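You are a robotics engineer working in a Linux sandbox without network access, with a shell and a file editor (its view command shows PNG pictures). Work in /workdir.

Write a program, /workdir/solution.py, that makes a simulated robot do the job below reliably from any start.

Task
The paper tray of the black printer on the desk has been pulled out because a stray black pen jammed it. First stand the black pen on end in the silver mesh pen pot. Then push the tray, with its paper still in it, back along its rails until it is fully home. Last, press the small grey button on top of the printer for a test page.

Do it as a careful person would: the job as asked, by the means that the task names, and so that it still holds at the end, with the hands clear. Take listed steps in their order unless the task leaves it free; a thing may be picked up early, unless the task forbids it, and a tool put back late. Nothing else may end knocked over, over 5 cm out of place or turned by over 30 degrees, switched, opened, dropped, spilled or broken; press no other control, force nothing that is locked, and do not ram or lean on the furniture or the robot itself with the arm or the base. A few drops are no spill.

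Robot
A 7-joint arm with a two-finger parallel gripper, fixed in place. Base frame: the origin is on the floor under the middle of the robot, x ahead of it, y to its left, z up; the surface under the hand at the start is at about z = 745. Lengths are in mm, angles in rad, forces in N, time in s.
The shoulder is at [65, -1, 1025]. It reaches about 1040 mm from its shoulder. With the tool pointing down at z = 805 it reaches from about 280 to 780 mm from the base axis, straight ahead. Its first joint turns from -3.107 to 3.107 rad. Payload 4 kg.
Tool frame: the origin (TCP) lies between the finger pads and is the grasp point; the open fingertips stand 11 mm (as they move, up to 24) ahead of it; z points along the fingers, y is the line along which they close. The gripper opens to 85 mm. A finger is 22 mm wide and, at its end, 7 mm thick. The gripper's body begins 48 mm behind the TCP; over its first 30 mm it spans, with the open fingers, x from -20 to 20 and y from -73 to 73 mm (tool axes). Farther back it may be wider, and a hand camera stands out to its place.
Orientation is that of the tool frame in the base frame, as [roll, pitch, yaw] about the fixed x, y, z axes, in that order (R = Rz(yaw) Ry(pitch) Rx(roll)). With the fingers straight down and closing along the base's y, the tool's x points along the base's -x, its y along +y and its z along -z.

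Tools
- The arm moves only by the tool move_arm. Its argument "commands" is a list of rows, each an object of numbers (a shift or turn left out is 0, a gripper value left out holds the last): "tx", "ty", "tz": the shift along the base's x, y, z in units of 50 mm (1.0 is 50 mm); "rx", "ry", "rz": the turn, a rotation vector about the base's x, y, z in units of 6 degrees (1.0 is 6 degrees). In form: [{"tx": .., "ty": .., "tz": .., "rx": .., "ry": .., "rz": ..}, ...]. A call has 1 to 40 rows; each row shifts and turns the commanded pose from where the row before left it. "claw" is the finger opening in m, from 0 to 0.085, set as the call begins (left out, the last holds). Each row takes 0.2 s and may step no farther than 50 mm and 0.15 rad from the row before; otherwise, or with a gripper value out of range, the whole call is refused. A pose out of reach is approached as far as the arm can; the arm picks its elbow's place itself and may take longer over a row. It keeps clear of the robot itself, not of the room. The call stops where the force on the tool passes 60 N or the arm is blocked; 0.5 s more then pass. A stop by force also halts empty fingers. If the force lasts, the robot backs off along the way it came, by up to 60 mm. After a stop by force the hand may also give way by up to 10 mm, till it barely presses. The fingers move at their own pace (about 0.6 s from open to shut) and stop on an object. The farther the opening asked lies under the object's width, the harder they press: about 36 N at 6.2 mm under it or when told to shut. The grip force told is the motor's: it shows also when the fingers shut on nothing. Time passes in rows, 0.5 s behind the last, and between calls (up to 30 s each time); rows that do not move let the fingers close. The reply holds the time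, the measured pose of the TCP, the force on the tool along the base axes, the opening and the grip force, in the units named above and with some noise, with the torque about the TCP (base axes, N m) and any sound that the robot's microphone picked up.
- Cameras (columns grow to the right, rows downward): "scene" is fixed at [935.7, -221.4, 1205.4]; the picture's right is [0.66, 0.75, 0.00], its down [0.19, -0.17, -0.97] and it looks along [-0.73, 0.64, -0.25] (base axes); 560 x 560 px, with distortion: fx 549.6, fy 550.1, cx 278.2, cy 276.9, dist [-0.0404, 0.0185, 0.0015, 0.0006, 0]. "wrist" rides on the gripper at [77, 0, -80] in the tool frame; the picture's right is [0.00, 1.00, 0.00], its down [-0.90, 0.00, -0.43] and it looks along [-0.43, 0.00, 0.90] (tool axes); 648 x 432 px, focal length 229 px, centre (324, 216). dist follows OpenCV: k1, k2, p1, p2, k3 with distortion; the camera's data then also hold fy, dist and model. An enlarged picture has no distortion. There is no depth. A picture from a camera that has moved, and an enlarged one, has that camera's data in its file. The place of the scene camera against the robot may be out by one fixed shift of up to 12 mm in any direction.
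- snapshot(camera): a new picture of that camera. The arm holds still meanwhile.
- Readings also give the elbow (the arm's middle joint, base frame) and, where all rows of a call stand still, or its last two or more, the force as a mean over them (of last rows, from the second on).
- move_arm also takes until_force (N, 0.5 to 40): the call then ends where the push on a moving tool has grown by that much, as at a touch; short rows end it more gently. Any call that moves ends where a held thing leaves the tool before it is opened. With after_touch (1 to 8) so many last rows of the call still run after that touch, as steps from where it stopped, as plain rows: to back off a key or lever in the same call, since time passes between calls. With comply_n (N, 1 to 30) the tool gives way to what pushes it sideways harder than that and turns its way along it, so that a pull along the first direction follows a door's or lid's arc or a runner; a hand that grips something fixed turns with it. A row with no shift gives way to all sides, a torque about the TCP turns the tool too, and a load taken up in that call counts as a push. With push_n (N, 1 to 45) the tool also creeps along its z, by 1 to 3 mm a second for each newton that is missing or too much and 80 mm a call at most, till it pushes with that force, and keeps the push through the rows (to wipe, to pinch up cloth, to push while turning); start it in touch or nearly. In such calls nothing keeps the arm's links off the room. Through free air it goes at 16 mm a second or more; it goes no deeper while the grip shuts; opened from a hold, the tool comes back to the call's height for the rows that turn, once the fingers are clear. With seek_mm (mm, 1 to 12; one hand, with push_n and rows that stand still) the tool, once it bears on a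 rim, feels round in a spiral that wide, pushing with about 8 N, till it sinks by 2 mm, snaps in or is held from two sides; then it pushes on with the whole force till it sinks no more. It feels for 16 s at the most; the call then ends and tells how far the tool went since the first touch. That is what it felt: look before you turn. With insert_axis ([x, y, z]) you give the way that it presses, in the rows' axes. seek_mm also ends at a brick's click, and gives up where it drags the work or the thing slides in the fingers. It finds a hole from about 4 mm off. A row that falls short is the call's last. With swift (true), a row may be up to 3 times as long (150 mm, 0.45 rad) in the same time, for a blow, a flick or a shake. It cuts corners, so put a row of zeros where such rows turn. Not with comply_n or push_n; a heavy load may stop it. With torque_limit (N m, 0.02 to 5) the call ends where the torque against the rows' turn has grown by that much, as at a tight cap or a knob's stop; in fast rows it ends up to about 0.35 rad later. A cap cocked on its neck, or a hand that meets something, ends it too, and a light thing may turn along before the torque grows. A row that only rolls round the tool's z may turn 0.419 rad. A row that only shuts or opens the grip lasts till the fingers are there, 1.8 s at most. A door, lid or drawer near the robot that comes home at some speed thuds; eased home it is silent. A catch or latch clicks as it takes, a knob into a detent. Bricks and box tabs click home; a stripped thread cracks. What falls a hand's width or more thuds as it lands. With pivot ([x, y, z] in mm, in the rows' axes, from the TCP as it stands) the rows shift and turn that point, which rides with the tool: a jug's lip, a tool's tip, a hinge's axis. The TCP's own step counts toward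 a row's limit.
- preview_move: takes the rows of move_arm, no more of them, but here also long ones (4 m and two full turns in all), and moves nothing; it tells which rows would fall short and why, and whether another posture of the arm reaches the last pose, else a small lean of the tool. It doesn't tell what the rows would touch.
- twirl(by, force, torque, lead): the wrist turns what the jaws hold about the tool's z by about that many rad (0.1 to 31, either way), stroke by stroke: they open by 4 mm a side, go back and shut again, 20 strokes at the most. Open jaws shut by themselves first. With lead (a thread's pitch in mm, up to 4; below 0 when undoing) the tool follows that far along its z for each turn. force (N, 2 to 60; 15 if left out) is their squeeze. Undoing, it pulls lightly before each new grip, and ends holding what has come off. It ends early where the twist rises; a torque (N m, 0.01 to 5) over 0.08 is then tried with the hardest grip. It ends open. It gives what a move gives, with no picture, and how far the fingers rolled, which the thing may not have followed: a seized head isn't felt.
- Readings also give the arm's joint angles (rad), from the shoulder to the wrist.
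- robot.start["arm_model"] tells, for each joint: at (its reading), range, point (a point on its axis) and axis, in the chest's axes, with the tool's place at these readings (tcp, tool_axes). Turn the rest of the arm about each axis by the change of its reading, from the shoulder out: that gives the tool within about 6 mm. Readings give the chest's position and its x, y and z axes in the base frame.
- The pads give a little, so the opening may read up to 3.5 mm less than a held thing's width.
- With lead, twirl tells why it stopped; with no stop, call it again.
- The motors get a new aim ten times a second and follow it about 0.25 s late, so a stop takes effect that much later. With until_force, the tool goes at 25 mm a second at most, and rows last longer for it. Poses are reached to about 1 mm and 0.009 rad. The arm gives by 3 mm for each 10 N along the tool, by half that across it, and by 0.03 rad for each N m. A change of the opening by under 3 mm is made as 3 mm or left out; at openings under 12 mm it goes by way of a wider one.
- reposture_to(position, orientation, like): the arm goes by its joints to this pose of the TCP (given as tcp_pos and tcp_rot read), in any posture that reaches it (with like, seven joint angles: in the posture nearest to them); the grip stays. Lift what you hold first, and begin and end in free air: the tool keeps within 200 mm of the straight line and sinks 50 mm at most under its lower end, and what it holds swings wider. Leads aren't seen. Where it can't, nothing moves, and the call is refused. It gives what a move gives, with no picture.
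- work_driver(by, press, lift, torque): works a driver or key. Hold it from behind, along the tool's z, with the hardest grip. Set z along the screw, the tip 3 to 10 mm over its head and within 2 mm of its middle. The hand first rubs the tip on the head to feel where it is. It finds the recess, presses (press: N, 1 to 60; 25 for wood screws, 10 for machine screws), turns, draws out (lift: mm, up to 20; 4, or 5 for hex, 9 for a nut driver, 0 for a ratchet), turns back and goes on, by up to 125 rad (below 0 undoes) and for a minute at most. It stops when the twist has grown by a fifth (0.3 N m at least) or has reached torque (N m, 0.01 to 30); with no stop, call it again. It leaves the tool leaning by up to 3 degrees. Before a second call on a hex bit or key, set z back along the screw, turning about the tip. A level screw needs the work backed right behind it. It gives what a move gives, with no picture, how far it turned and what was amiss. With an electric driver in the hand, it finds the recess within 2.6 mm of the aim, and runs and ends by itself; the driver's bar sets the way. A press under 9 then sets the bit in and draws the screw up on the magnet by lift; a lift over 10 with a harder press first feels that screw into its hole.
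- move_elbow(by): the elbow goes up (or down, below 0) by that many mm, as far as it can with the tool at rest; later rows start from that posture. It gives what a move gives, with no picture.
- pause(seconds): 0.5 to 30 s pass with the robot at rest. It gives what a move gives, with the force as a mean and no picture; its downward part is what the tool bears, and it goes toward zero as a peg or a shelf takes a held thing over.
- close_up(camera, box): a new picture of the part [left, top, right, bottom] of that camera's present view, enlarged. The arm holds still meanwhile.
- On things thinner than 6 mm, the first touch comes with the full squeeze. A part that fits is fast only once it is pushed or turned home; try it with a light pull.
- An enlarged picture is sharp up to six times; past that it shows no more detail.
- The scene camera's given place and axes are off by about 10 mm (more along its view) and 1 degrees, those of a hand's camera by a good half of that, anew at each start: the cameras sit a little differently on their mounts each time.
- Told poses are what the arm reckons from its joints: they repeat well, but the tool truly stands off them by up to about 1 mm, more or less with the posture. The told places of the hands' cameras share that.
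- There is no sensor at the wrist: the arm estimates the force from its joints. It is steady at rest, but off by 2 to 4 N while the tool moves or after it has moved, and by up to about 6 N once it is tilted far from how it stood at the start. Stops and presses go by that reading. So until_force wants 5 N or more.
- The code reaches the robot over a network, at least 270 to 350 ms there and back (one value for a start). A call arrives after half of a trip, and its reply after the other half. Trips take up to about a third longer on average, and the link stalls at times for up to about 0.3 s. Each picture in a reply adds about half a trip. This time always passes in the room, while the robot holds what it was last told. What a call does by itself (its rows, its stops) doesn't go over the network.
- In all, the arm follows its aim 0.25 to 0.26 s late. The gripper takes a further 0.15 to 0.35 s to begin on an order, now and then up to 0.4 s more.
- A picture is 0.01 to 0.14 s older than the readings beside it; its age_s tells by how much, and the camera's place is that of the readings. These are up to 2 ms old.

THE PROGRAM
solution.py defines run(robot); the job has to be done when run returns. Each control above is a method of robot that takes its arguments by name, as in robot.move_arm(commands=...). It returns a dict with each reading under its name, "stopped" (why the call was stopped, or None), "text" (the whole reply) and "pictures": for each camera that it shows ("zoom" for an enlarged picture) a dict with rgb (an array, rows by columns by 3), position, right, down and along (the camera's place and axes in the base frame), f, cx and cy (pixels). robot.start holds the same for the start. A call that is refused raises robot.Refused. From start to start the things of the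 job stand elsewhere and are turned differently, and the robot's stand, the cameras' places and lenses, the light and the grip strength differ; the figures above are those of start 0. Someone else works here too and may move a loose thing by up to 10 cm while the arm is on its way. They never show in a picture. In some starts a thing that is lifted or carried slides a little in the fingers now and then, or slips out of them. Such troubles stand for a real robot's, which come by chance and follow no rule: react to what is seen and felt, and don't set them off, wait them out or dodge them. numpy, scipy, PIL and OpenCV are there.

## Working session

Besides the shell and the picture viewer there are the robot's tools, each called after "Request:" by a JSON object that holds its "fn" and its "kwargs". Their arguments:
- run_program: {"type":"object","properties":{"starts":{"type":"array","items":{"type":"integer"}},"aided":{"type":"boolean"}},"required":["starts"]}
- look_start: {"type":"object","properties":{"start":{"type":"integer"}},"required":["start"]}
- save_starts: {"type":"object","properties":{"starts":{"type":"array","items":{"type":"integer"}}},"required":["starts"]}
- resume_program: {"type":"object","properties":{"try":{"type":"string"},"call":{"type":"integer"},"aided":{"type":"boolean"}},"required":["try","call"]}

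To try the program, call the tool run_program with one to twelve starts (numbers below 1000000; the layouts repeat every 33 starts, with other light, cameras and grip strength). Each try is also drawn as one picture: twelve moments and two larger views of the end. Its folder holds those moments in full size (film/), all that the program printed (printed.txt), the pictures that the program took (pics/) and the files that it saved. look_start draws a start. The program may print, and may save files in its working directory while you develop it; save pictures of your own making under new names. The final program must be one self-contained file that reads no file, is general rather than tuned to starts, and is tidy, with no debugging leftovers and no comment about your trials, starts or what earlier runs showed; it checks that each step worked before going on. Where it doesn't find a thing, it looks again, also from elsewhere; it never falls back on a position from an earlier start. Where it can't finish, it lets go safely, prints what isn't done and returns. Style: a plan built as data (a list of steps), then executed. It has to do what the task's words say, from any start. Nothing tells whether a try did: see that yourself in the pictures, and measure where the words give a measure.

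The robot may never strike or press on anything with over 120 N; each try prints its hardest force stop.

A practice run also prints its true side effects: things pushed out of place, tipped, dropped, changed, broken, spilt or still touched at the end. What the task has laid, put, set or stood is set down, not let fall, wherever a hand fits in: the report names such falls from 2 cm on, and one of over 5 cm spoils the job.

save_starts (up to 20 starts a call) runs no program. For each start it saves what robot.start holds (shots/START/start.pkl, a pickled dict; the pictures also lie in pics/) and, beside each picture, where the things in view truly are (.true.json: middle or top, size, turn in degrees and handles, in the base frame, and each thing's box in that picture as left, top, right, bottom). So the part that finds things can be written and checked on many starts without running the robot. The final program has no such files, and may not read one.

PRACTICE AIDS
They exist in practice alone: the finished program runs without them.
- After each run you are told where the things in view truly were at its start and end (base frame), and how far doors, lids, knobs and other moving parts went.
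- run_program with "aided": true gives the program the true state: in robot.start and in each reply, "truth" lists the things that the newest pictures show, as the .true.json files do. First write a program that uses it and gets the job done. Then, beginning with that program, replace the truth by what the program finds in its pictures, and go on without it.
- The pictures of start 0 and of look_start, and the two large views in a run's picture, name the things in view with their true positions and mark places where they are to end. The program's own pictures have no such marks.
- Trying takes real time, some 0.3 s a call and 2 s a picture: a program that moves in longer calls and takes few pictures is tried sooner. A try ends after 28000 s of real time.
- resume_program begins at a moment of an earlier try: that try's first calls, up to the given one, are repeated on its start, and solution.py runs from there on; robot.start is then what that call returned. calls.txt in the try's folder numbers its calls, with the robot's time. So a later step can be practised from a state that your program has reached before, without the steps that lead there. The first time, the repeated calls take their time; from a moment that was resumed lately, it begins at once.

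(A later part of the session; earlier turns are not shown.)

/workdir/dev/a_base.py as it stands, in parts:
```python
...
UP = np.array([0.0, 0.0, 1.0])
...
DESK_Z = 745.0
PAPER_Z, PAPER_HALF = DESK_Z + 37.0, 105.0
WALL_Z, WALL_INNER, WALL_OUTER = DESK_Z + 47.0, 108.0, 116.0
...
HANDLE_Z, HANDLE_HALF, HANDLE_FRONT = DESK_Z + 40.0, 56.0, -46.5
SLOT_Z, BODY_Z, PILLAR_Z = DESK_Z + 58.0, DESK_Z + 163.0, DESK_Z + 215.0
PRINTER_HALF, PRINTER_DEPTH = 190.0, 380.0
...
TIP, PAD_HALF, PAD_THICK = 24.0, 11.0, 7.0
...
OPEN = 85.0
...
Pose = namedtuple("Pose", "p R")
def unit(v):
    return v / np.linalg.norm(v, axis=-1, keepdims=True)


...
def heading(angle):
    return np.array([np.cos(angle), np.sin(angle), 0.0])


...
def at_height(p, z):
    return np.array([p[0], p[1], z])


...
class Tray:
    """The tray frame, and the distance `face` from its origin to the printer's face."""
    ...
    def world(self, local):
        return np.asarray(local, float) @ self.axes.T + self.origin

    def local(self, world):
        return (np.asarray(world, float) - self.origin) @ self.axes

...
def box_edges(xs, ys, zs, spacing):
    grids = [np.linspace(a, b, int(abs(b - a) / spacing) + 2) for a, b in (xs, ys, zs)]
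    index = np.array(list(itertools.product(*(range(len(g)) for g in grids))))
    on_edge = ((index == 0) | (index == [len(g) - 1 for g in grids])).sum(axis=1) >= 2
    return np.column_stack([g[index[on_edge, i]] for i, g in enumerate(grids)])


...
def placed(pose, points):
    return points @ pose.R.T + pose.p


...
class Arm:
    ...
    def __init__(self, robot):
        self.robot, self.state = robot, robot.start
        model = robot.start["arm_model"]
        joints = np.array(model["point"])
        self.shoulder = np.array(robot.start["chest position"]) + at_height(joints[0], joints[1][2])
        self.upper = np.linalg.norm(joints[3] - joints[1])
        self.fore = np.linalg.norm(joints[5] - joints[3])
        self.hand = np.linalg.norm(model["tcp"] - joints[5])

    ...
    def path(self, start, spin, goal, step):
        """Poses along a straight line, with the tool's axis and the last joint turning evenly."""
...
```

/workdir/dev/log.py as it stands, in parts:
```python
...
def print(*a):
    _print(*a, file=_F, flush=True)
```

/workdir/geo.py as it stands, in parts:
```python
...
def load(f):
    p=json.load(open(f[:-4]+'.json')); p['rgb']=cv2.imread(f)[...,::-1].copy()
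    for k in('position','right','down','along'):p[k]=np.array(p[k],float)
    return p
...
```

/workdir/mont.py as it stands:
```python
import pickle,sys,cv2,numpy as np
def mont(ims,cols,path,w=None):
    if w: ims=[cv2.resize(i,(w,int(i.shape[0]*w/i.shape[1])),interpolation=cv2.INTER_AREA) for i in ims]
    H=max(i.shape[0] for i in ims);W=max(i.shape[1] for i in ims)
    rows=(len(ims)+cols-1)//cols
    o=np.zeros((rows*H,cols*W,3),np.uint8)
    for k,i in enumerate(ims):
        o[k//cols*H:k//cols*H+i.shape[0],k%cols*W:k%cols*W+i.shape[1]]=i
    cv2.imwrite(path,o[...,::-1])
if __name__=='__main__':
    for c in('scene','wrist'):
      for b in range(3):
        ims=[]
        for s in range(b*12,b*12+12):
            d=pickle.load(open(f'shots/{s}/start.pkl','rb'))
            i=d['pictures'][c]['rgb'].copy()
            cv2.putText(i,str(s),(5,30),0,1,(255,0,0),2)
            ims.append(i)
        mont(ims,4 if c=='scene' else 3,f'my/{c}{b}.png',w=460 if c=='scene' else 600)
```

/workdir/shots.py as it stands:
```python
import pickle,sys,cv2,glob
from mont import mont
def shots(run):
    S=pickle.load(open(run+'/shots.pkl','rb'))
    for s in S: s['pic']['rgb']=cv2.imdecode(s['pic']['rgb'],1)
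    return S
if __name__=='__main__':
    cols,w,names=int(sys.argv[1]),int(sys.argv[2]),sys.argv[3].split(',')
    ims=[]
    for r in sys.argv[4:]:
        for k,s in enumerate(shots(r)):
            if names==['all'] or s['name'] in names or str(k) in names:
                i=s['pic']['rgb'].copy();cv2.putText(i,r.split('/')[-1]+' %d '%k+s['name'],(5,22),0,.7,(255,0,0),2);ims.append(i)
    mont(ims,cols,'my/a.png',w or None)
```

```bash
cd /workdir; for s in 1 2 3 4 5 6 7 8; do echo "== $s"; grep -E "^# (hover|held|carry|overpot|inpot|stood) pen|ERR|^touch" runs/005_start$s/log.txt | sed 's/in tool//' | tr '\n' '|' | sed 's/  */ /g;s/\.0//g;s/ pen//g'; echo; done; tail -24 runs/005_start1/log.txt | cut -c1-250 | sed 's/q=.*spin=[-0-9.]*//'
```

```text
== 1
# hover [425, 581, 787] 165 0 [ 6.4 5.6 95.7] w 28.5|touch True [ 0.2 0. -1.1]|# held [426, 562, 857] 164 2 [31.3 -1. 41.4] w 9.3|# carry [411, 375, 905] 165 6 [30.3 -1.5 41.7] w 9.3|# overpot [340, 210, 938] 137 81 [30.3 -0.8 42.2] w 9.3|touch True [-0.1 0.2 1.1]|# inpot [340, 209, 819] 137 81 [31.3 -0.5 41.8] w 9.3|# stood [333, 217, 818] 135 74 [ 31. -17.5 188.8] w 85.1|touch True [-0.9 12.5 1. ]|
== 2
# hover [385, 541, 787] -58 0 [ 5.7 0.3 93.8] w 27.6|touch True [ 0.4 0.1 -0.5]|# held [385, 521, 857] -59 0 [31.6 -0.2 40.6] w 9.2|# carry [354, 380, 906] -58 2 [31.2 -0.4 41.6] w 9.2|# overpot [354, 187, 938] -73 82 [31.9 -1.2 40.6] w 9.2|touch True [ 0.7 -0.7 1.8]|# inpot [354, 186, 820] -71 82 [31.4 -1.3 40.5] w 9.2|# stood [358, 177, 818] -68 75 [ 28.9 17.4 187.2] w 85.2|touch False [-0.7 17.4 -0.5]|
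== 3
# hover [360, 592, 787] -79 0 [-6.5 -0.5 95. ] w 28.2|touch True [ 0.1 -0.8 -0.7]|# held [452, 582, 787] -74 179 [-18.6 92.7 99.7] w 0|# carry [452, 582, 787] -74 179 [ 80.3 132.8 230.6] w 0|# overpot [452, 582, 787] -74 179 [305.4 324.1 -14.3] w 0|touch False [ 0.3 0.1 -16. ]|# inpot [452, 582, 787] -74 179 [ 210.9 321.5 -113.9] w 0|# stood [452, 582, 787] -74 179 [435.8 -29.6 249.1] w 85.1|touch True [ 0. 13.3 -1.2]|
== 4
# hover [422, 567, 787] -27 0 [-5.7 -0. 95.9] w 28.1|touch True [-0.2 0.7 0.2]|# held [422, 548, 858] -27 0 [28.5 -0.4 46.6] w 12.1|# carry [408, 388, 907] -27 0 [28.2 -0.2 46.7] w 12.1|# overpot [343, 259, 938] -51 80 [29. -0.3 45.6] w 12.1|touch True [ 0.1 -0.1 0.3]|# inpot [343, 259, 819] -52 80 [29. -0.6 45.8] w 12.1|# stood [336, 267, 816] -51 71 [ 30.2 -16.9 190.9] w 85.1|touch True [-0.2 12.6 -0.2]|
== 5
# hover [552, -420, 788] -7 108 [-26.3 62. 80.9] w 28.1|touch True [-0.6 -1.3 0.6]|# held [552, -420, 788] -7 108 [-16.5 58.9 101.9] w 0|# carry [552, -420, 788] -7 108 [ 82. 55.5 232.2] w 0|# overpot [552, -420, 788] -7 108 [333.1 238. -47.2] w 0|touch False [ 0.2 0.1 -14.7]|# inpot [552, -420, 788] -7 108 [ 238.1 236.5 -143.9] w 0|# stood [552, -420, 788] -7 108 [ 382.7 -110.4 240. ] w 85.2|touch True [ 0.5 13.1 0.6]|
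== 6
# hover [536, -404, 787] -50 0 [18.7 0.6 88.6] w 27.5|touch True [-0. 0. -1.]|# held [517, -404, 858] -49 3 [34. -0.5 31.7] w 12|# carry [371, -417, 907] -49 3 [33.5 -0.5 31.1] w 12|# overpot [212, -398, 939] 178 80 [33.4 0.3 31.8] w 12|touch True [0.6 0.7 0.1]|# inpot [213, -399, 819] -179 79 [33.5 0.5 31.5] w 12|# stood [223, -399, 816] -179 72 [ 39.3 -21.3 192.1] w 85.3|touch True [-0.1 12.2 0.2]|
== 7
# hover [555, -414, 787] -102 0 [-5.9 0.3 94.9] w 27.6|touch True [-0.7 -0.2 -0.2]|# held [535, -415, 857] -101 0 [28.4 -0.2 47.2] w 12.2|# carry [362, -406, 908] -101 2 [28.1 0. 46.6] w 11.9|# overpot [212, -345, 940] -158 80 [28.5 -0.3 46.2] w 11.9|touch True [ 0.6 0.1 -0.3]|# inpot [212, -346, 819] -155 80 [28.2 0.1 45.7] w 11.9|# stood [218, -336, 816] -139 72 [ 27.4 -12.5 190.3] w 85|touch True [-0.3 13. -0. ]|
== 8
# hover [611, -369, 787] -8 0 [ 4.7 0.2 93.6] w 28.1|touch True [-0.8 -0.2 -0.2]|# held [592, -368, 857] -8 0 [32. -1.2 40.3] w 11.9|# carry [418, -362, 908] -8 0 [31.8 -0.6 39.9] w 11.9|# overpot [189, -352, 939] 9 80 [31.9 0. 39.2] w 11.9|touch True [-0.4 -0. 0.5]|# inpot [188, -352, 819] 12 80 [32.4 0. 38.7] w 11.9|# stood [178, -354, 817] 14 72 [ 29.4 16.5 190. ] w 85.3|touch True [-0.3 12.4 0.4]|
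  t=115.6 n=2 {'until_force': 30} p=[233.4, 727.8, 993.5] F=[-0.8, -0.7, 0.7] w=0.0 g=36.3  {}
[-0.1  0.7 -0.8]
  t=116.8 n=2 {'until_force': 30} p=[233.1, 727.8, 992.6] F=[-0.4, -1.3, 1.2] w=0.0 g=34.7  {}
[-0.4  0.7 -1.7]
  t=118.1 n=2 {'until_force': 30} p=[233.2, 727.6, 991.1] F=[-0.2, -0.6, 2.1] w=0.0 g=34.6  {'heard': 'click'}
[-0.3  0.5 -3.2]
  t=119.3 n=2 {'until_force': 30} p=[233.0, 727.8, 990.3] F=[-0.1, -0.8, 3.0] w=0.0 g=34.4  {}
[-0.5  0.7 -4. ]
  t=120.6 n=2 {'until_force': 30} p=[233.0, 727.7, 990.3] F=[-0.1, -1.0, 4.4] w=0.0 g=35.0  {}
[-0.5  0.6 -4. ]
  t=121.8 n=2 {'until_force': 30} p=[233.0, 727.7, 990.2] F=[-0.2, -1.4, 6.2] w=0.0 g=34.7  {}
[-0.5  0.6 -4.1]
  t=123.1 n=2 {'until_force': 30} p=[233.0, 727.7, 990.2] F=[-0.4, -1.8, 7.4] w=0.0 g=34.9  {}
[-0.5  0.6 -4.1]
  t=124.3 n=2 {'until_force': 30} p=[233.0, 727.6, 990.1] F=[-0.6, -2.4, 9.1] w=0.0 g=34.8  {}
[-0.5  0.5 -4.2]
  t=125.5 n=2 {'until_force': 30} p=[233.0, 727.6, 990.1] F=[-0.6, -2.6, 10.1] w=0.0 g=34.7  {}
[-0.5  0.5 -4.2]
  t=127.5 n=4 {'claw': 0.085} p=[207.7, 616.6, 1025.0] F=[-1.9, -1.8, -0.2] w=84.8 g=0.0  {}
  t=128.6 n=1 {} p=[207.4, 618.4, 1035.0] F=[-2.9, -2.3, -0.3] w=84.8 g=0.1  {}
# pressed pen [333.0, 217.0, 818.0] 135.0 74 in tool [-420.7  215.5  -23.5] w 84.8
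# pressed pot [350.0, 200.0, 794.0]
# pressed_s pen [333.0, 217.0, 818.0] 135.0 74 in tool [-420.7  215.5  -23.5] w 84.8
# pressed_s pot [350.0, 200.0, 794.0]
```

```bash
cd /workdir; sed -n 12,24p runs/005_start3/log.txt | cut -c1-250 | sed 's/q=.*spin=[-0-9.]*//'; grep -h "^# tray.* pen\|^# hover pen" runs/005_start5/log.txt; grep -h heard runs/005_*/log.txt | sed 's/q=.*spin=[-0-9.]*//'; python3 shots.py 4 470 hover,held runs/005_start{3,5,1,2}; cp my/a.png my/b.png;  python3 shots.py 4 470 home,home_s,button,pressed runs/005_start{1,6}
```

```text
# tray2 pen [360.0, 592.0, 787.0] -79.0 0 in tool [ -2.5 -14.9 253.7] w 85.1
# tray2 pot [350.0, 200.0, 794.0]
grasps 160 [(np.float64(0.1), (-1, 35, 0, 45, 28, 1.0, np.float64(56.0), np.float64(42.7))), (np.float64(0.5), (-1, 25, 0, 45, 28, 1.0, np.float64(57.7), np.float64(51.0)))]
  t=21.8 n=37 {'claw': 0.028} p=[370.3, 544.1, 869.5] F=[2.0, -0.9, 3.5] w=28.2 g=0.0  {}
  t=22.9 n=1 {} p=[370.2, 543.9, 868.6] F=[0.5, 3.0, 2.5] w=28.2 g=0.1  {}
# hover pen [360.0, 592.0, 787.0] -79.0 0 in tool [-6.5 -0.5 95. ] w 28.2
# hover pot [350.0, 200.0, 794.0]
  t=24.9 n=4 {} p=[369.1, 542.8, 816.6] F=[2.0, 1.2, 3.2] w=28.2 g=0.1  {}
  t=28.7 n=14 {'until_force': 5} p=[369.6, 542.4, 807.8] F=[1.0, -0.5, 1.4] w=28.2 g=0.1  {'stopped': 'stopped in row 14: the force on the tool changed by as much '}
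touch True [ 0.1 -0.8 -0.7]
  t=29.7 n=1 {} p=[368.8, 543.4, 808.8] F=[1.2, 0.4, -0.2] w=28.2 g=0.0  {}
  t=31.7 n=0 {'claw': 0} p=[368.9, 543.4, 809.0] F=[1.1, 0.5, -0.3] w=0.0 g=17.4  {}
  t=34.7 n=11 {} p=[369.3, 522.9, 879.5] F=[-0.1, -0.8, -0.3] w=0.0 g=17.4  {}
# tray0 pen [580.0, -360.0, 787.0] -3.0 0 in tool [ 60.1  -6.6 310. ] w 85.2
# tray1 pen [580.0, -360.0, 787.0] -3.0 0 in tool [ 33.1 -31.2 239.5] w 85.2
# tray2 pen [580.0, -360.0, 787.0] -3.0 0 in tool [  2.9  -0.9 250.2] w 85.2
# hover pen [552.0, -420.0, 788.0] -7.0 108 in tool [-26.3  62.   80.9] w 28.1
  t=88.5 n=4 {'until_force': 35} p=[390.8, 629.9, 791.5] F=[-4.0, -15.0, 0.4] w=0.0 g=34.9  {'heard': 'thud'}
  t=118.1 n=2 {'until_force': 30} p=[233.2, 727.6, 991.1] F=[-0.2, -0.6, 2.1] w=0.0 g=34.6  {'heard': 'click'}
  t=126.8 n=2 {'until_force': 30} p=[234.1, 727.1, 992.7] F=[0.8, 0.3, 2.8] w=0.0 g=18.4  {'heard': 'click'}
  t=125.7 n=2 {'until_force': 30} p=[234.9, 727.0, 992.2] F=[-2.0, 2.3, 3.8] w=0.0 g=11.8  {'heard': 'click'}
  t=119.5 n=2 {'until_force': 30} p=[232.3, 772.6, 993.1] F=[1.0, 0.8, 0.6] w=0.0 g=34.4  {'heard': 'click'}
  t=104.3 n=4 {'until_force': 35} p=[631.1, -390.4, 791.9] F=[-7.3, -1.8, 0.8] w=0.0 g=19.3  {'heard': 'thud'}
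  t=131.9 n=2 {'until_force': 30} p=[729.3, -234.5, 993.0] F=[-0.3, 0.6, 5.6] w=0.0 g=19.1  {'heard': 'click'}
  t=88.9 n=4 {'until_force': 35} p=[628.9, -439.9, 793.0] F=[-3.7, -1.3, 0.6] w=0.0 g=23.9  {'heard': 'thud'}
  t=120.2 n=2 {'until_force': 30} p=[728.8, -284.5, 990.9] F=[0.1, 0.3, 1.5] w=0.0 g=21.2  {'heard': 'click'}
  t=123.2 n=2 {'until_force': 30} p=[728.0, -234.2, 991.2] F=[0.3, -1.2, 3.2] w=0.0 g=16.8  {'heard': 'click'}
  t=88.5 n=4 {'until_force': 35} p=[629.8, -390.4, 792.8] F=[-2.7, 0.6, -0.5] w=0.0 g=29.2  {'heard': 'thud'}
  t=117.9 n=2 {'until_force': 30} p=[729.6, -233.9, 991.8] F=[1.4, 1.5, 2.8] w=0.0 g=28.5  {'heard': 'click'}
```

View /workdir/my/b.png

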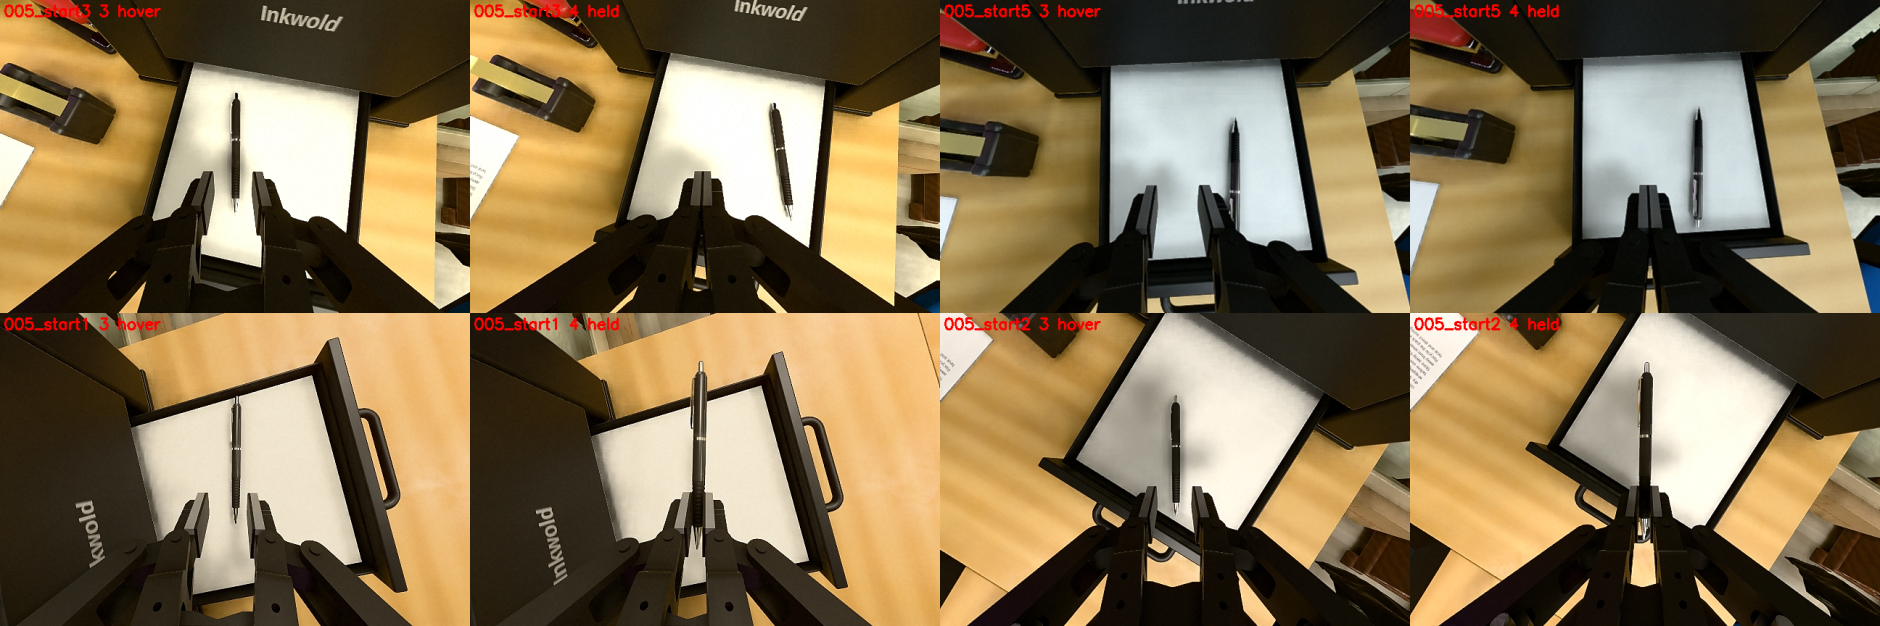

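View /workdir/my/a.png

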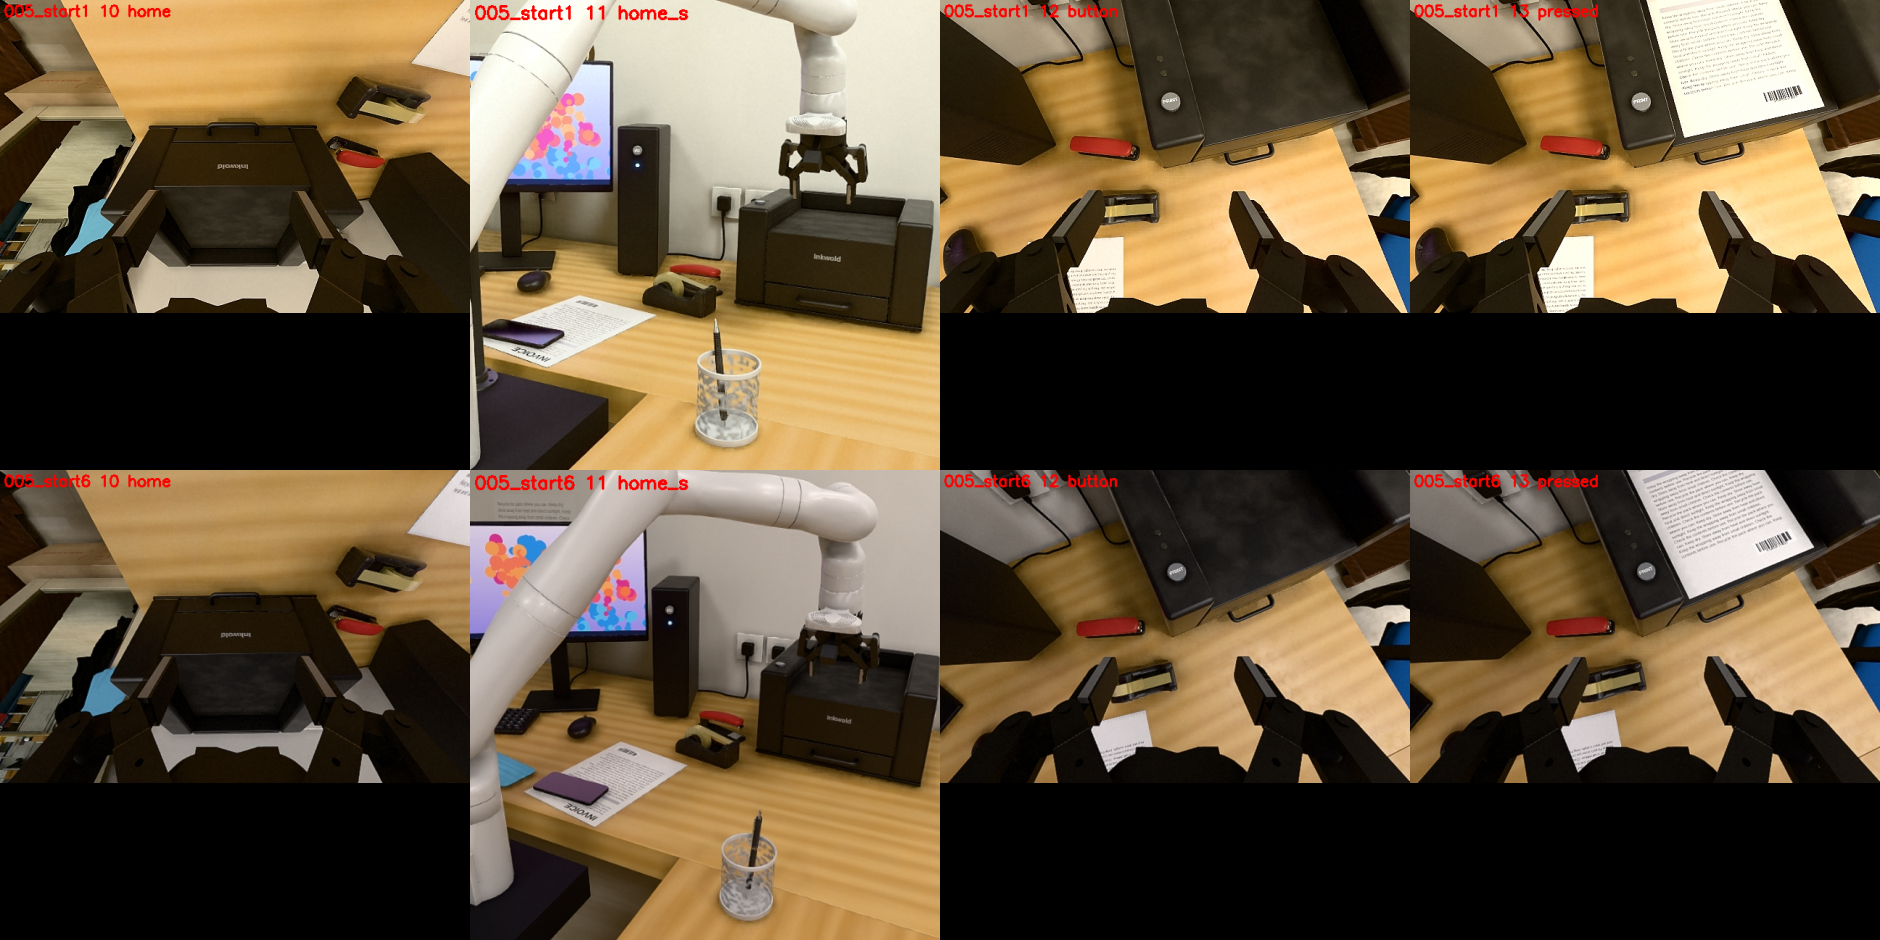

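```bash
cd /workdir; for s in 1 2 3 4 5 6 7 8; do echo -n "$s: "; grep -A14 "^touch.*" runs/005_start$s/log.txt >/dev/null; python3 - <<E
import re
L=open('runs/005_start$s/log.txt').read().split('\n')
o=[]
for l in L:
    if "'until_force': 35" in l:
        p=eval(re.search(r'p=(\[.*?\])',l)[1]);F=eval(re.search(r'F=(\[.*?\])',l)[1]);i=0 if p[1]<0 else 1
        o.append('%.1f/%.0f/%.0f%s'%(p[i],p[2],-F[i],'T' if 'thud' in l else ''))
print(' '.join(o))
E
done
cat > dev/b_vision.py <<'E'

# ---------------------------------------------------------------- pictures

class Picture:
    """A picture with its camera. `mount` is the camera's shift and turn off its told place."""

    def __init__(self, data, mount=None, hand=None, opening=OPEN):
        self.data, self.hand, self.opening = data, hand, opening
        self.rgb = np.asarray(data["rgb"], np.float32)
        self.level = np.percentile(self.rgb.max(axis=2), 90)
        self.remount(np.zeros(6) if mount is None else mount)
        self.free = np.full(self.rgb.shape[:2], 255, np.uint8)
        if hand is not None:
            self.hide_hand()

    def remount(self, mount):
        told = np.column_stack([self.data[key] for key in ("right", "down", "along")])
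        self.position = self.data["position"] + told @ mount[:3]
        self.axes = told @ Rotation.from_rotvec(mount[3:]).as_matrix()

    def hide_hand(self):
        half = self.opening / 2
        tip = TIP - 13 * (self.opening / OPEN) ** 3
        parts = [box_edges((-13, 13), (half - 1.5, half + 15), (-24, tip + 2), 50),
                 np.vstack([box_edges((-22, 22), (half - 1.5, half + 32), (-42, tip - 38), 50),
                            box_edges((-22, 22), (8, 76), (-75, -60), 80)])]
        for part, side in itertools.product(parts, (1, -1)):
            corners = self.pixels(placed(self.hand, part * [1, side, 1]))
            cv2.fillConvexPoly(self.free, cv2.convexHull(corners.astype(np.int32)), 0)
        self.free[-self.free.shape[0] // 10:] = 0

    def pixels(self, points):
        seen = (np.asarray(points, float) - self.position) @ self.axes
        depth = np.maximum(seen[..., 2], 1.0)
        x, y = np.clip(seen[..., 0] / depth, -9, 9), np.clip(seen[..., 1] / depth, -9, 9)
        if "dist" in self.data:
            k1, k2, p1, p2, k3 = self.data["dist"]
            r = np.minimum(x * x + y * y, 1.0)
            gain = 1 + r * (k1 + r * (k2 + r * k3))
            x, y = (x * gain + 2 * p1 * x * y + p2 * (r + 2 * x * x),
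                    y * gain + 2 * p2 * x * y + p1 * (r + 2 * y * y))
        f = self.data["f"]
        return np.stack([f * x + self.data["cx"] - CENTRE, self.data.get("fy", f) * y + self.data["cy"] - CENTRE], -1)

    def sample(self, points):
        """Colours at a two-dimensional array of points, and where these are in view."""
        where = self.pixels(points).astype(np.float32)
        return (cv2.remap(self.rgb, where, None, cv2.INTER_LINEAR),
                cv2.remap(self.free, where, None, cv2.INTER_LINEAR) > 250)

    def rays(self, points):
        """Directions to the points in the camera's own axes."""
        return unit((points - self.position) @ self.axes)

    def hits(self, rays, z):
        """Where rays in the camera's axes meet the height z."""
        directions = rays @ self.axes.T
        return self.position + directions * ((z - self.position[2]) / directions[..., 2])[..., None]


CENTRE = 0.5


def grid(origin, a, b, a_values, b_values):
    """Points origin + i a + j b, with i along the columns and j along the rows."""
    return origin + np.asarray(a_values)[None, :, None] * a + np.asarray(b_values)[:, None, None] * b


def level_map(picture, centre, z, half, step):
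    """The picture laid onto the height z: points, colours, and where they are in view."""
    values = np.arange(-half, half + step / 2, step)
    points = grid(at_height(centre, z), heading(0), heading(np.pi / 2), values, values)
    return (points, *picture.sample(points))


def disc(radius):
    return cv2.getStructuringElement(cv2.MORPH_ELLIPSE, (2 * radius + 1, 2 * radius + 1))


def is_white(picture, rgb):
    brightest = rgb.max(axis=-1)
    return (rgb.min(axis=-1) > 0.7 * brightest) & (brightest > 0.45 * picture.level)


def is_dark(picture, rgb):
    return rgb.max(axis=-1) < 0.42 * picture.level


def papers(picture, centre, half, step):
    """White patches with a dark frame at the height of the tray's paper: (score, outline), best first."""
    points, rgb, seen = level_map(picture, centre, PAPER_Z, half, step)
    white = cv2.morphologyEx((is_white(picture, rgb) & seen).astype(np.uint8), cv2.MORPH_OPEN, disc(int(6 / step)))
    dark = cv2.dilate((is_dark(picture, rgb) & seen).astype(np.uint8), disc(int(np.ceil(6 / step))))
    found = []
    for contour in cv2.findContours(white, cv2.RETR_EXTERNAL, cv2.CHAIN_APPROX_NONE)[0]:
        hull = cv2.convexHull(contour)
        area, length = cv2.contourArea(hull) * step ** 2, max(cv2.minAreaRect(hull)[1]) * step
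        if not 9000 < area < 70000 or length > 330:
            continue
        columns, rows = contour[:, 0].T
        open_view = cv2.erode(seen.astype(np.uint8), disc(2))[rows, columns] > 0
        framed = dark[rows, columns][open_view].sum() / max(open_view.sum(), 0.6 * len(rows))
        if framed > 0.6:
            found.append((framed * min(1.0, area / 30000), points[hull[:, 0, 1], hull[:, 0, 0]]))
    return sorted(found, key=lambda item: -item[0])


def rough_tray(picture, centre):
    """The tray from one picture that shows all its paper, or None."""
    for _, outline in papers(picture, centre, 330, 2.0):
        (x, y), size, degrees = cv2.minAreaRect(outline[:, :2].astype(np.float32))
        options = []
        for quarter in range(4):
            inward = heading(np.radians(degrees + 90 * quarter))
            depth, width = size if quarter % 2 == 0 else size[::-1]
            beyond = grid(np.array([x, y, PAPER_Z]), inward, np.cross(inward, UP),
                          depth / 2 + np.arange(45, 100, 5), np.arange(-100, 101, 5))
            rgb, seen = picture.sample(beyond)
            darkness = (is_dark(picture, rgb) & seen).sum() / max(seen.sum(), 60)
            front = np.array([x, y, 0]) - inward * depth / 2
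            if abs(width - 2 * PAPER_HALF) < 20:
                options.append((darkness, Tray(front[0], front[1], np.radians(degrees + 90 * quarter - 90), depth)))
        options.sort(key=lambda item: -item[0])
        if options and options[0][0] > 0.85 and all(other[0] < options[0][0] - 0.15 for other in options[1:]):
            return options[0][1]
    return None


def tray_edges(tray):
    """The paper's edges and the lintel above it, as (axis across the edge, sign outward, place, height)."""
    return [(0, -1, -PAPER_HALF, PAPER_Z), (0, 1, PAPER_HALF, PAPER_Z), (1, -1, 0.0, PAPER_Z), (1, 1, tray.face, SLOT_Z)]


def edge_rays(picture, tray, search):
    """For each of the tray's edges, rays to where the paper ends in the picture."""
    camera, found = tray.local(picture.position), []
    offsets = np.arange(-search, search, 0.25)
    for axis, sign, place, z in tray_edges(tray):
        along = np.arange(15, tray.face - 30, 6.0) if axis == 0 else np.arange(-80, 81, 5.0)
        across = np.eye(3)[axis]
        points = tray.world(grid(place * across + z * UP, sign * across, np.eye(3)[1 - axis], offsets, along))
        rgb, seen = picture.sample(points)
        rays = []
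        hidden = sign * (camera[axis] - place) > 15
        for line, profile, visible in zip(points, rgb[..., 2], seen):
            drop = np.convolve(profile, np.r_[-np.ones(6), np.ones(6)] / 6, "valid")
            at = int(np.argmax(drop)) + 6
            bright, dark = profile[max(at - 14, 0):at - 5].mean(), profile[at + 5:at + 14].mean()
            if hidden or not visible.all() or not 12 < at < len(profile) - 12 or dark > 0.45 * bright or bright < 0.25 * picture.level:
                continue
            share = np.clip((profile[at - 10:at + 10] - dark) / (bright - dark), 0, 1).sum()
            rays.append(picture.rays(line[at - 10] + (share - 0.5) * (line[1] - line[0])))
        found.append(np.array(rays).reshape(-1, 3))
    return found


def fit_tray(pictures, tray):
    """The tray and the hand camera's mount that suit all the pictures best, or None."""
    mount = np.zeros(6)
    spread = np.array([4.0, 4.0, 4.0, 0.009, 0.009, 0.009])
    for search in (18, 8):
        rays = [edge_rays(picture, tray, search) for picture in pictures]

        def misfit(values):
            trial, errors = Tray(*values[:4]), [values[4:] / spread]
            for picture, edges in zip(pictures, rays):
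                picture.remount(values[4:])
                for (axis, _, place, z), edge in zip(tray_edges(trial), edges):
                    errors.append(trial.local(picture.hits(edge, z))[:, axis] - place)
            return np.concatenate(errors)

        if min(sum(len(edges[k]) for edges in rays) for k in range(4)) < 20:
            return None
        values = least_squares(misfit, np.r_[tray.values, mount], loss="soft_l1", f_scale=0.7,
                               x_scale=np.r_[1, 1, 0.005, 1, spread / 4]).x
        error = np.median(np.abs(misfit(values)[6:]))
        tray, mount = Tray(*values[:4]), values[4:]
    DBG(error=error, n=[[len(e) for e in edges] for edges in rays])
    return (tray, mount) if error < 1.0 else None

E
cat > ev.py <<'E'
import numpy as np,pickle,json,cv2,glob,sys,time
np.set_printoptions(precision=2,suppress=True,linewidth=170)
from scipy.spatial.transform import Rotation
from shots import shots
from mont import mont
import types,os
S=types.ModuleType('S');D={}
src=''.join(open('dev/'+f).read() for f in('a_base.py','b_vision.py','c_vision.py','d_plan.py') if os.path.exists('dev/'+f))
S.DBG=lambda **k:D.update(k);S.LOG=lambda *a:None
exec(compile(src,'src','exec'),S.__dict__)
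def start(s):
    d=pickle.load(open(f'shots/{s}/start.pkl','rb'));T={}
    for c in('scene','wrist'):
        for t in json.load(open(f'shots/{s}/pics/000_{c}.true.json'))['things']: T[t['name']]=t
    return d,T
def truetray(s):
    t=start(s%33)[1]['laser printer paper tray'];inward=-np.array(t['axis']);o=np.array(t['handles'][0])+42*inward
    return S.Tray(o[0],o[1],np.arctan2(inward[1],inward[0])-np.pi/2,208)
def pic(s,mount=None):
    if s['pic']['rgb'].shape[0]==s['pic']['rgb'].shape[1]: return S.Picture(s['pic'])
    return S.Picture(s['pic'],mount,S.Pose(*s['pose']),s['width'])
def sn(r): return int(r.split('start')[-1])
E
cat > e1.py <<'E'
from ev import *
for s in sorted(map(int,os.listdir('shots'))):
    d,T=start(s);tt=truetray(s);o=[]
    for c in('wrist','scene'):
        hand=S.Pose(np.array(d['tcp_pos']),Rotation.from_euler('xyz',d['tcp_rot']).as_matrix()) if c=='wrist' else None
        P=S.papers(S.Picture(d['pictures'][c],None,hand),np.zeros(3),1000,4.)
        o.append(' '.join('%.2f(%d,%d)'%(sc,*tt.local((ol.max(0)+ol.min(0))/2)[:2]) for sc,ol in P))
    print(s,'/'.join(o),end=' | ')
print()
for r in sorted(glob.glob('runs/00[45]_*')):
    sh=shots(r);tt=truetray(sn(r));P=[pic(s) for s in sh[:3]]
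    R=[S.rough_tray(p,tt.world([0,100,0])) for p in P]
    t,m=S.fit_tray(P,R[0])
    print(r[-6:],[x is not None for x in R],R[0].values[3].round(),tt.local(t.origin)[:2],(np.degrees(t.values[2]-tt.values[2])+180)%360-180,t.face.round(1),m[:3],np.degrees(m[3:]),round(D['error'],2))
E
python3 e1.py
```

```text
1: 474.2/794/8 536.5/793/7 621.1/792/9 624.8/791/8 628.3/792/8 629.9/792/15T 630.7/790/19 631.0/790/25 631.3/789/31
2: 478.7/794/3 536.7/793/2 620.5/792/3 624.4/792/4 628.5/792/3 630.2/792/7 630.3/792/15 630.8/791/22 631.2/790/28
3: 474.3/795/4 536.3/793/4 621.5/792/4 624.9/792/5 628.5/792/4 630.4/792/9 630.5/792/18 630.8/791/21 631.6/790/27
4: 527.0/795/3 586.7/793/5 670.9/792/5 675.1/792/4 678.9/792/5 680.6/793/10 680.9/792/17 681.7/790/23 682.4/789/30
5: 473.5/796/6 537.1/794/6 620.6/792/6 623.8/792/5 628.3/792/6 631.1/792/7T 631.8/791/12 632.4/790/18 632.7/789/23
6: 476.7/796/3 537.6/794/2 619.9/793/2 624.8/793/3 628.9/793/4T 629.8/792/9 630.0/792/13 630.5/791/20 631.0/790/24
7: 475.9/796/3 537.1/794/3 620.3/793/3 624.7/792/3 628.3/792/2 630.9/792/6 631.2/792/12 631.5/791/18 631.8/790/23
8: 475.7/796/3 536.1/794/3 621.9/793/4 625.7/793/4 629.8/793/3T 630.0/793/8 630.2/792/14 630.7/791/20 631.2/790/25
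0 1.00(2,115)/1.00(12,121) 0.36(-1212,462) | 1 0.99(8,113)/1.00(-9,137) 0.22(-411,493) | 2 1.00(-3,113) 0.39(456,-1027) 0.26(540,-392)/1.00(6,153) | 3 1.00(-9,119) 0.40(-282,-531)/1.00(18,125) 0.38(-1148,460) 0.30(-381,473) | 4 0.99(-9,103) 0.48(-288,-627) 0.28(-270,-311)/1.00(0,117) | 5 1.00(22,127)/1.00(0,109) | 6 1.00(-3,113) 0.38(334,171)/1.00(6,101) 0.28(-391,481) | 7 0.97(-13,125) 0.26(278,-115)/1.00(10,87) 0.38(-1218,461) 0.25(-425,467) | 8 1.00(-7,129) 0.92(-470,-411)/1.00(-37,131) | 9 0.99(4,125) 0.47(-288,-569) 0.29(-428,-531)/1.00(-9,123) | 10 1.00(-5,109) 0.64(-34,-603) 0.46(-276,-533)/1.00(-7,121) | 11 1.00(-7,119) 0.25(508,-519)/0.97(52,131) 0.61(470,-370) | 12 1.00(6,117) 0.33(-251,-295)/1.00(4,153) | 13 0.98(10,107)/1.00(-42,199) | 14 1.00(-1,115) 0.30(496,-1093) 0.28(512,-527)/1.00(-9,113) | 15 0.97(12,119)/0.97(0,121) 0.68(-68,-589) | 16 1.00(-3,109)/1.00(14,103) | 17 1.00(-2,105) 0.52(286,235) 0.36(286,53)/1.00(10,115) | 18 0.99(-5,111)/1.00(24,97) 0.23(-352,443) | 19 0.72(2,71) 0.32(-532,-581)/1.00(-4,163) | 20 1.00(12,129)/0.99(6,109) | 21 1.00(0,133)/1.00(8,161) | 22 1.00(2,111) 0.48(500,-579)/1.00(-3,117) 0.23(-202,-273) | 23 1.00(-1,121) 0.48(494,-583) 0.39(518,-1173) 0.25(398,151)/1.00(6,125) | 24 1.00(2,121)/1.00(-13,185) | 25 1.00(10,107) 0.50(-432,-659) 0.47(-286,-583)/1.00(20,77) 0.54(-387,455) | 26 1.00(-1,107) 0.33(396,199)/1.00(-43,145) | 27 1.00(-14,113)/1.00(-4,125) | 28 1.00(-3,115) 0.65(-10,-621) 0.47(502,-563)/0.98(28,105) | 29 0.79(0,91)/1.00(-11,133) 0.41(-409,471) | 30 1.00(10,121)/1.00(-6,125) | 31 1.00(0,113) 0.74(-290,-569)/1.00(-3,135) | 32 1.00(2,125)/1.00(-19,117) | 33 1.00(16,121)/1.00(10,131) 0.21(-389,495) | 34 0.60(0,67) 0.30(-294,-271)/1.00(4,121) 0.42(-1184,456) | 35 1.00(2,129) 0.96(-296,-575)/1.00(-19,163) | 66 1.00(0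,135) 0.35(414,-567)/1.00(20,87) 0.37(-395,469) | 67 0.98(-1,107) 0.92(-300,-577)/1.00(-1,137) | 99 0.94(-2,77) 0.46(-618,-391) 0.28(-488,-663)/0.98(0,135) | 100 0.87(0,91)/0.98(24,97) | 
start0 [True, True, True] 214.0 [-0.36  5.99] -0.06453856778833256 203.8 [1.21 2.42 7.72] [0.38 0.37 0.27] 0.17
start1 [True, True, True] 216.0 [-1.34  5.27] -0.8906880968916084 204.0 [ 3.44 -1.18  3.83] [ 0.37 -0.09  0.41] 0.24
start2 [True, True, True] 212.0 [0.38 5.86] -0.17737410035655898 203.8 [ 0.17  2.53 -4.17] [-0.27 -0.22  0.05] 0.19
start3 [True, True, True] 218.0 [-0.18  6.14] -0.024198463761024414 204.0 [0.87 4.05 6.18] [-0.42 -0.4  -0.02] 0.18
start4 [True, True, True] 214.0 [-2.81  5.59] -0.8974934460629242 204.0 [ 2.78 -0.39  1.66] [-0.54  0.23  0.45] 0.19
start5 [True, True, True] 222.0 [1.39 6.15] -0.07288089978351309 203.7 [-4.95 -4.6  16.14] [0.01 0.99 0.26] 0.18
start6 [True, True, True] 214.0 [2.18 5.25] 0.4817403620859295 203.0 [-2.83  1.23 -2.24] [0.3  0.31 0.06] 0.11
start7 [True, True, True] 216.0 [0.31 6.79] -0.07776091204868862 203.1 [-10.46   0.19   1.56] [ 0.62  0.02 -0.14] 0.17
start8 [True, True, True] 216.0 [2.34 5.8 ] 0.44418587692655365 203.1 [-2.66  0.95  3.53] [ 0.57 -0.33 -0.06] 0.13
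```

```bash
cd /workdir; cat > e2.py <<'E'
from ev import *
from scipy.optimize import least_squares
for r in sorted(glob.glob('runs/00[45]_*')):
    sh=[s for s in shots(r) if s['name'] in('tray0','tray1','tray2','hover','held')];tt=truetray(sn(r));P=[pic(s) for s in sh]
    t,m=S.fit_tray(P[:3],S.rough_tray(P[0],tt.world([0,100,0])))
    for p in P:p.remount(m)
    rays=[S.edge_rays(p,t,8) for p in P]
    def mis(v,free):
        e=[]
        for p,E in zip(P,rays):
            p.remount(v[:6])
            for (ax,pl,z),ed in zip(((0,-v[8],782),(0,v[8],782),(1,v[9],782),(1,v[10],v[11])),E):
                xy=ed[:,:2]/ed[:,2:];r2=(xy**2).sum(1,keepdims=True)
                q=np.c_[xy*(1+v[6]*free+v[7]*r2*free),np.ones(len(xy))]
                e.append(tt.local(p.hits(q,z))[:,ax]-pl)
        return np.concatenate(e)
    for free in(0,1):
        R=least_squares(mis,np.r_[m,0,0,105,5,208,803],args=(free,),loss='soft_l1',f_scale=.3,x_scale=[1,1,1,.003,.003,.003,.01,.01,1,1,1,1]);v=R.x
        print(r[-6:],v[:3],np.degrees(v[3:6]),v[6:8]*100,v[8:],np.median(abs(R.fun)).round(3))
print([[len(e) for e in E] for E in rays],[tt.local(p.position).round() for p in P])
E
python3 e2.py
```

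```text
start0 [1.94 2.93 6.36] [0.36 0.3  0.14] [-15.22 -20.57] [105.5    5.5  206.31 809.94] 0.151
start0 [2.06 2.71 6.7 ] [0.29 0.29 0.13] [0.19 0.31] [105.65   5.37 206.6  809.76] 0.165
start1 [4.73 1.22 2.87] [ 0.63 -0.01 -0.5 ] [ 8.21 -2.08] [105.53   4.59 203.87 813.06] 0.137
start1 [4.74 0.96 3.19] [ 0.59 -0.01 -0.5 ] [-0.01  0.39] [105.54   4.61 204.33 812.27] 0.13
start2 [ 2.03  3.79 -5.91] [-0.21 -0.48 -0.16] [-17.17  42.82] [105.41   5.14 205.84 810.89] 0.218
start2 [ 3.37  5.09 -8.21] [ 0.28 -0.66 -0.22] [-2.24 -1.62] [103.67   6.43 202.86 812.11] 0.205
start3 [2.68 3.3  4.92] [-0.62 -0.66 -0.14] [-21.08  69.79] [105.26   5.71 204.22 813.55] 0.167
start3 [2.88 3.88 4.07] [-0.48 -0.69 -0.15] [-0.51 -0.29] [105.01   5.87 203.6  814.07] 0.161
start4 [-0.06 -2.2  -2.36] [-1.04  0.99 -0.36] [-67.51   2.11] [106.63   4.75 204.84 813.06] 0.303
start4 [-0.35 -3.42  1.72] [-1.23  1.06 -0.38] [1.   1.17] [106.66   4.87 205.78 811.51] 0.338
start5 [-5.37 -1.63 14.47] [0.37 0.96 0.29] [45.06 16.06] [105.38   5.66 206.07 811.48] 0.303
start5 [-1.31  1.75  7.26] [1.36 0.38 0.01] [-4.55 -4.16] [102.25   7.66 197.38 819.38] 0.355
start6 [-0.4   3.32 -5.68] [ 0.17 -0.26  0.42] [-35.41  40.12] [106.14   3.06 199.14 822.37] 0.146
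start6 [ -2.15   1.14 -10.54] [ 0.92 -0.02  0.5 ] [-6.64 -3.14] [100.02   8.61 197.26 813.52] 0.256
start7 [-6.29 -0.25 -3.33] [ 0.22 -0.62 -0.45] [-15.17 -55.31] [106.29   5.29 203.55 818.12] 0.14
start7 [-5.93  0.71 -4.44] [ 0.43 -0.66 -0.47] [-0.98  0.03] [105.81   5.53 203.24 817.78] 0.121
start8 [-3.49  1.43  0.55] [ 0.26 -0.41  0.38] [ -16.38 -144.06] [105.87   3.96 201.54 817.92] 0.262
start8 [-2.68  3.26 -1.88] [ 0.64 -0.54  0.36] [-1.79  0.09] [105.17   4.35 201.07 817.4 ] 0.277
[[27, 27, 0, 33], [27, 27, 33, 33], [27, 27, 33, 33], [14, 22, 9, 33], [18, 27, 3, 31]] [array([ -32.,  -23., 1166.]), array([ -30.,   61., 1112.]), array([ -79.,   54., 1113.]), array([-25., 129., 977.]), array([-25., 107., 987.])]
```

```bash
cd /workdir; sed -i 's/^SLOT_Z, BODY_Z, PILLAR_Z = DESK_Z + 58.0/SLOT_Z, BODY_Z, PILLAR_Z = DESK_Z + 67.0/; s/^PAPER_Z, PAPER_HALF = DESK_Z + 37.0, 105.0/PAPER_Z, PAPER_HALF = DESK_Z + 37.0, 105.4/' dev/a_base.py; sed -i 's/spread = np.array(\[4.0, 4.0, 4.0,/spread = np.array([4.0, 4.0, 7.0,/' dev/b_vision.py; sed -i 's/+42\*inward/+47.2*inward/; s/np.pi\/2,208)/np.pi\/2,199.3)/' ev.py
cat >> ev.py <<'E'
from scipy.optimize import least_squares
def truemount(r):
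    sh=[s for s in shots(r) if s['name'] in('tray0','tray1','tray2','hover','held')][:6];tt=truetray(sn(r));P=[pic(s) for s in sh]
    t,m=S.fit_tray(P[:3],S.rough_tray(P[0],tt.world([0,100,0])))
    for p in P:p.remount(m)
    rays=[S.edge_rays(p,t,8) for p in P]
    def mis(v):
        e=[]
        for p,E in zip(P,rays):
            p.remount(v)
            for (ax,_,pl,z),ed in zip(S.tray_edges(tt),E): e.append(tt.local(p.hits(ed,z))[:,ax]-pl)
        return np.concatenate(e)
    return least_squares(mis,m,loss='soft_l1',f_scale=.3,x_scale=[1,1,1,.003,.003,.003]).x
E
cat > e3.py <<'E'
from ev import *
rows={'wall':[],'plateside':[],'platefront':[]};ims=[]
for r in sorted(glob.glob('runs/00[45]_*')):
    m=truemount(r);tt=truetray(sn(r))
    for s in shots(r):
        if s['name'] not in('tray0','tray1','tray2','hover','held','carry'):continue
        p=pic(s,m);c=tt.local(p.position)
        for nm,ax,sg,al,rg in(('wall',0,-1,np.arange(50,140,5.),(109,150)),('wall',0,1,np.arange(50,140,5.),(109,150)),('platefront',1,-1,np.r_[np.arange(-115,-85,3.),np.arange(85,115,3.)],(5,50))):
            off=np.arange(*rg,.25);e=np.eye(3)
            rgb,seen=p.sample(tt.world(S.grid(782*e[2],sg*e[ax],e[1-ax],off,al)))
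            v=rgb[...,0][seen.all(1)]
            if len(v)<8 or sg*c[ax]>(100 if ax==0 else 5):continue
            v=np.median(v,0);k=np.argmax(v[4:]-v[:-4])+2
            if v[min(k+10,len(v)-1)]<2*v[max(k-10,0)]:continue
            X=off[k];rows[nm].append((X,(X-sg*c[ax])/(c[2]-782)))
        if s['name']=='hover' and sn(r) in(0,1,6):
            rgb,_=p.sample(tt.world(S.grid(np.array([0,0,792.]),np.eye(3)[0],np.eye(3)[1],np.arange(60,140,.125),np.arange(-40,30,.125))));ims.append((255*(rgb/255)**.45).astype('u1'))
for k,v in rows.items():
    if v:
        v=np.array(v);R=least_squares(lambda q:q[0]+q[1]*v[:,1]-v[:,0],[110,10],loss='soft_l1',f_scale=.3);print(k,len(v),'pos, height above paper',R.x,np.median(abs(R.fun)))
for i in ims:
    for x in range(0,640,80):cv2.line(i,(x,0),(x,20),(255,0,0));cv2.line(i,(0,x),(20,x),(255,0,0))
mont(ims,3,'my/a.png',480)
E
python3 e3.py
```

```text
Traceback (most recent call last):
  File "/workdir/e3.py", line 4, in <module>
    m=truemount(r);tt=truetray(sn(r))
  File "/workdir/ev.py", line 26, in truemount
    t,m=S.fit_tray(P[:3],S.rough_tray(P[0],tt.world([0,100,0])))
    ^^^
TypeError: cannot unpack non-iterable NoneType object
```

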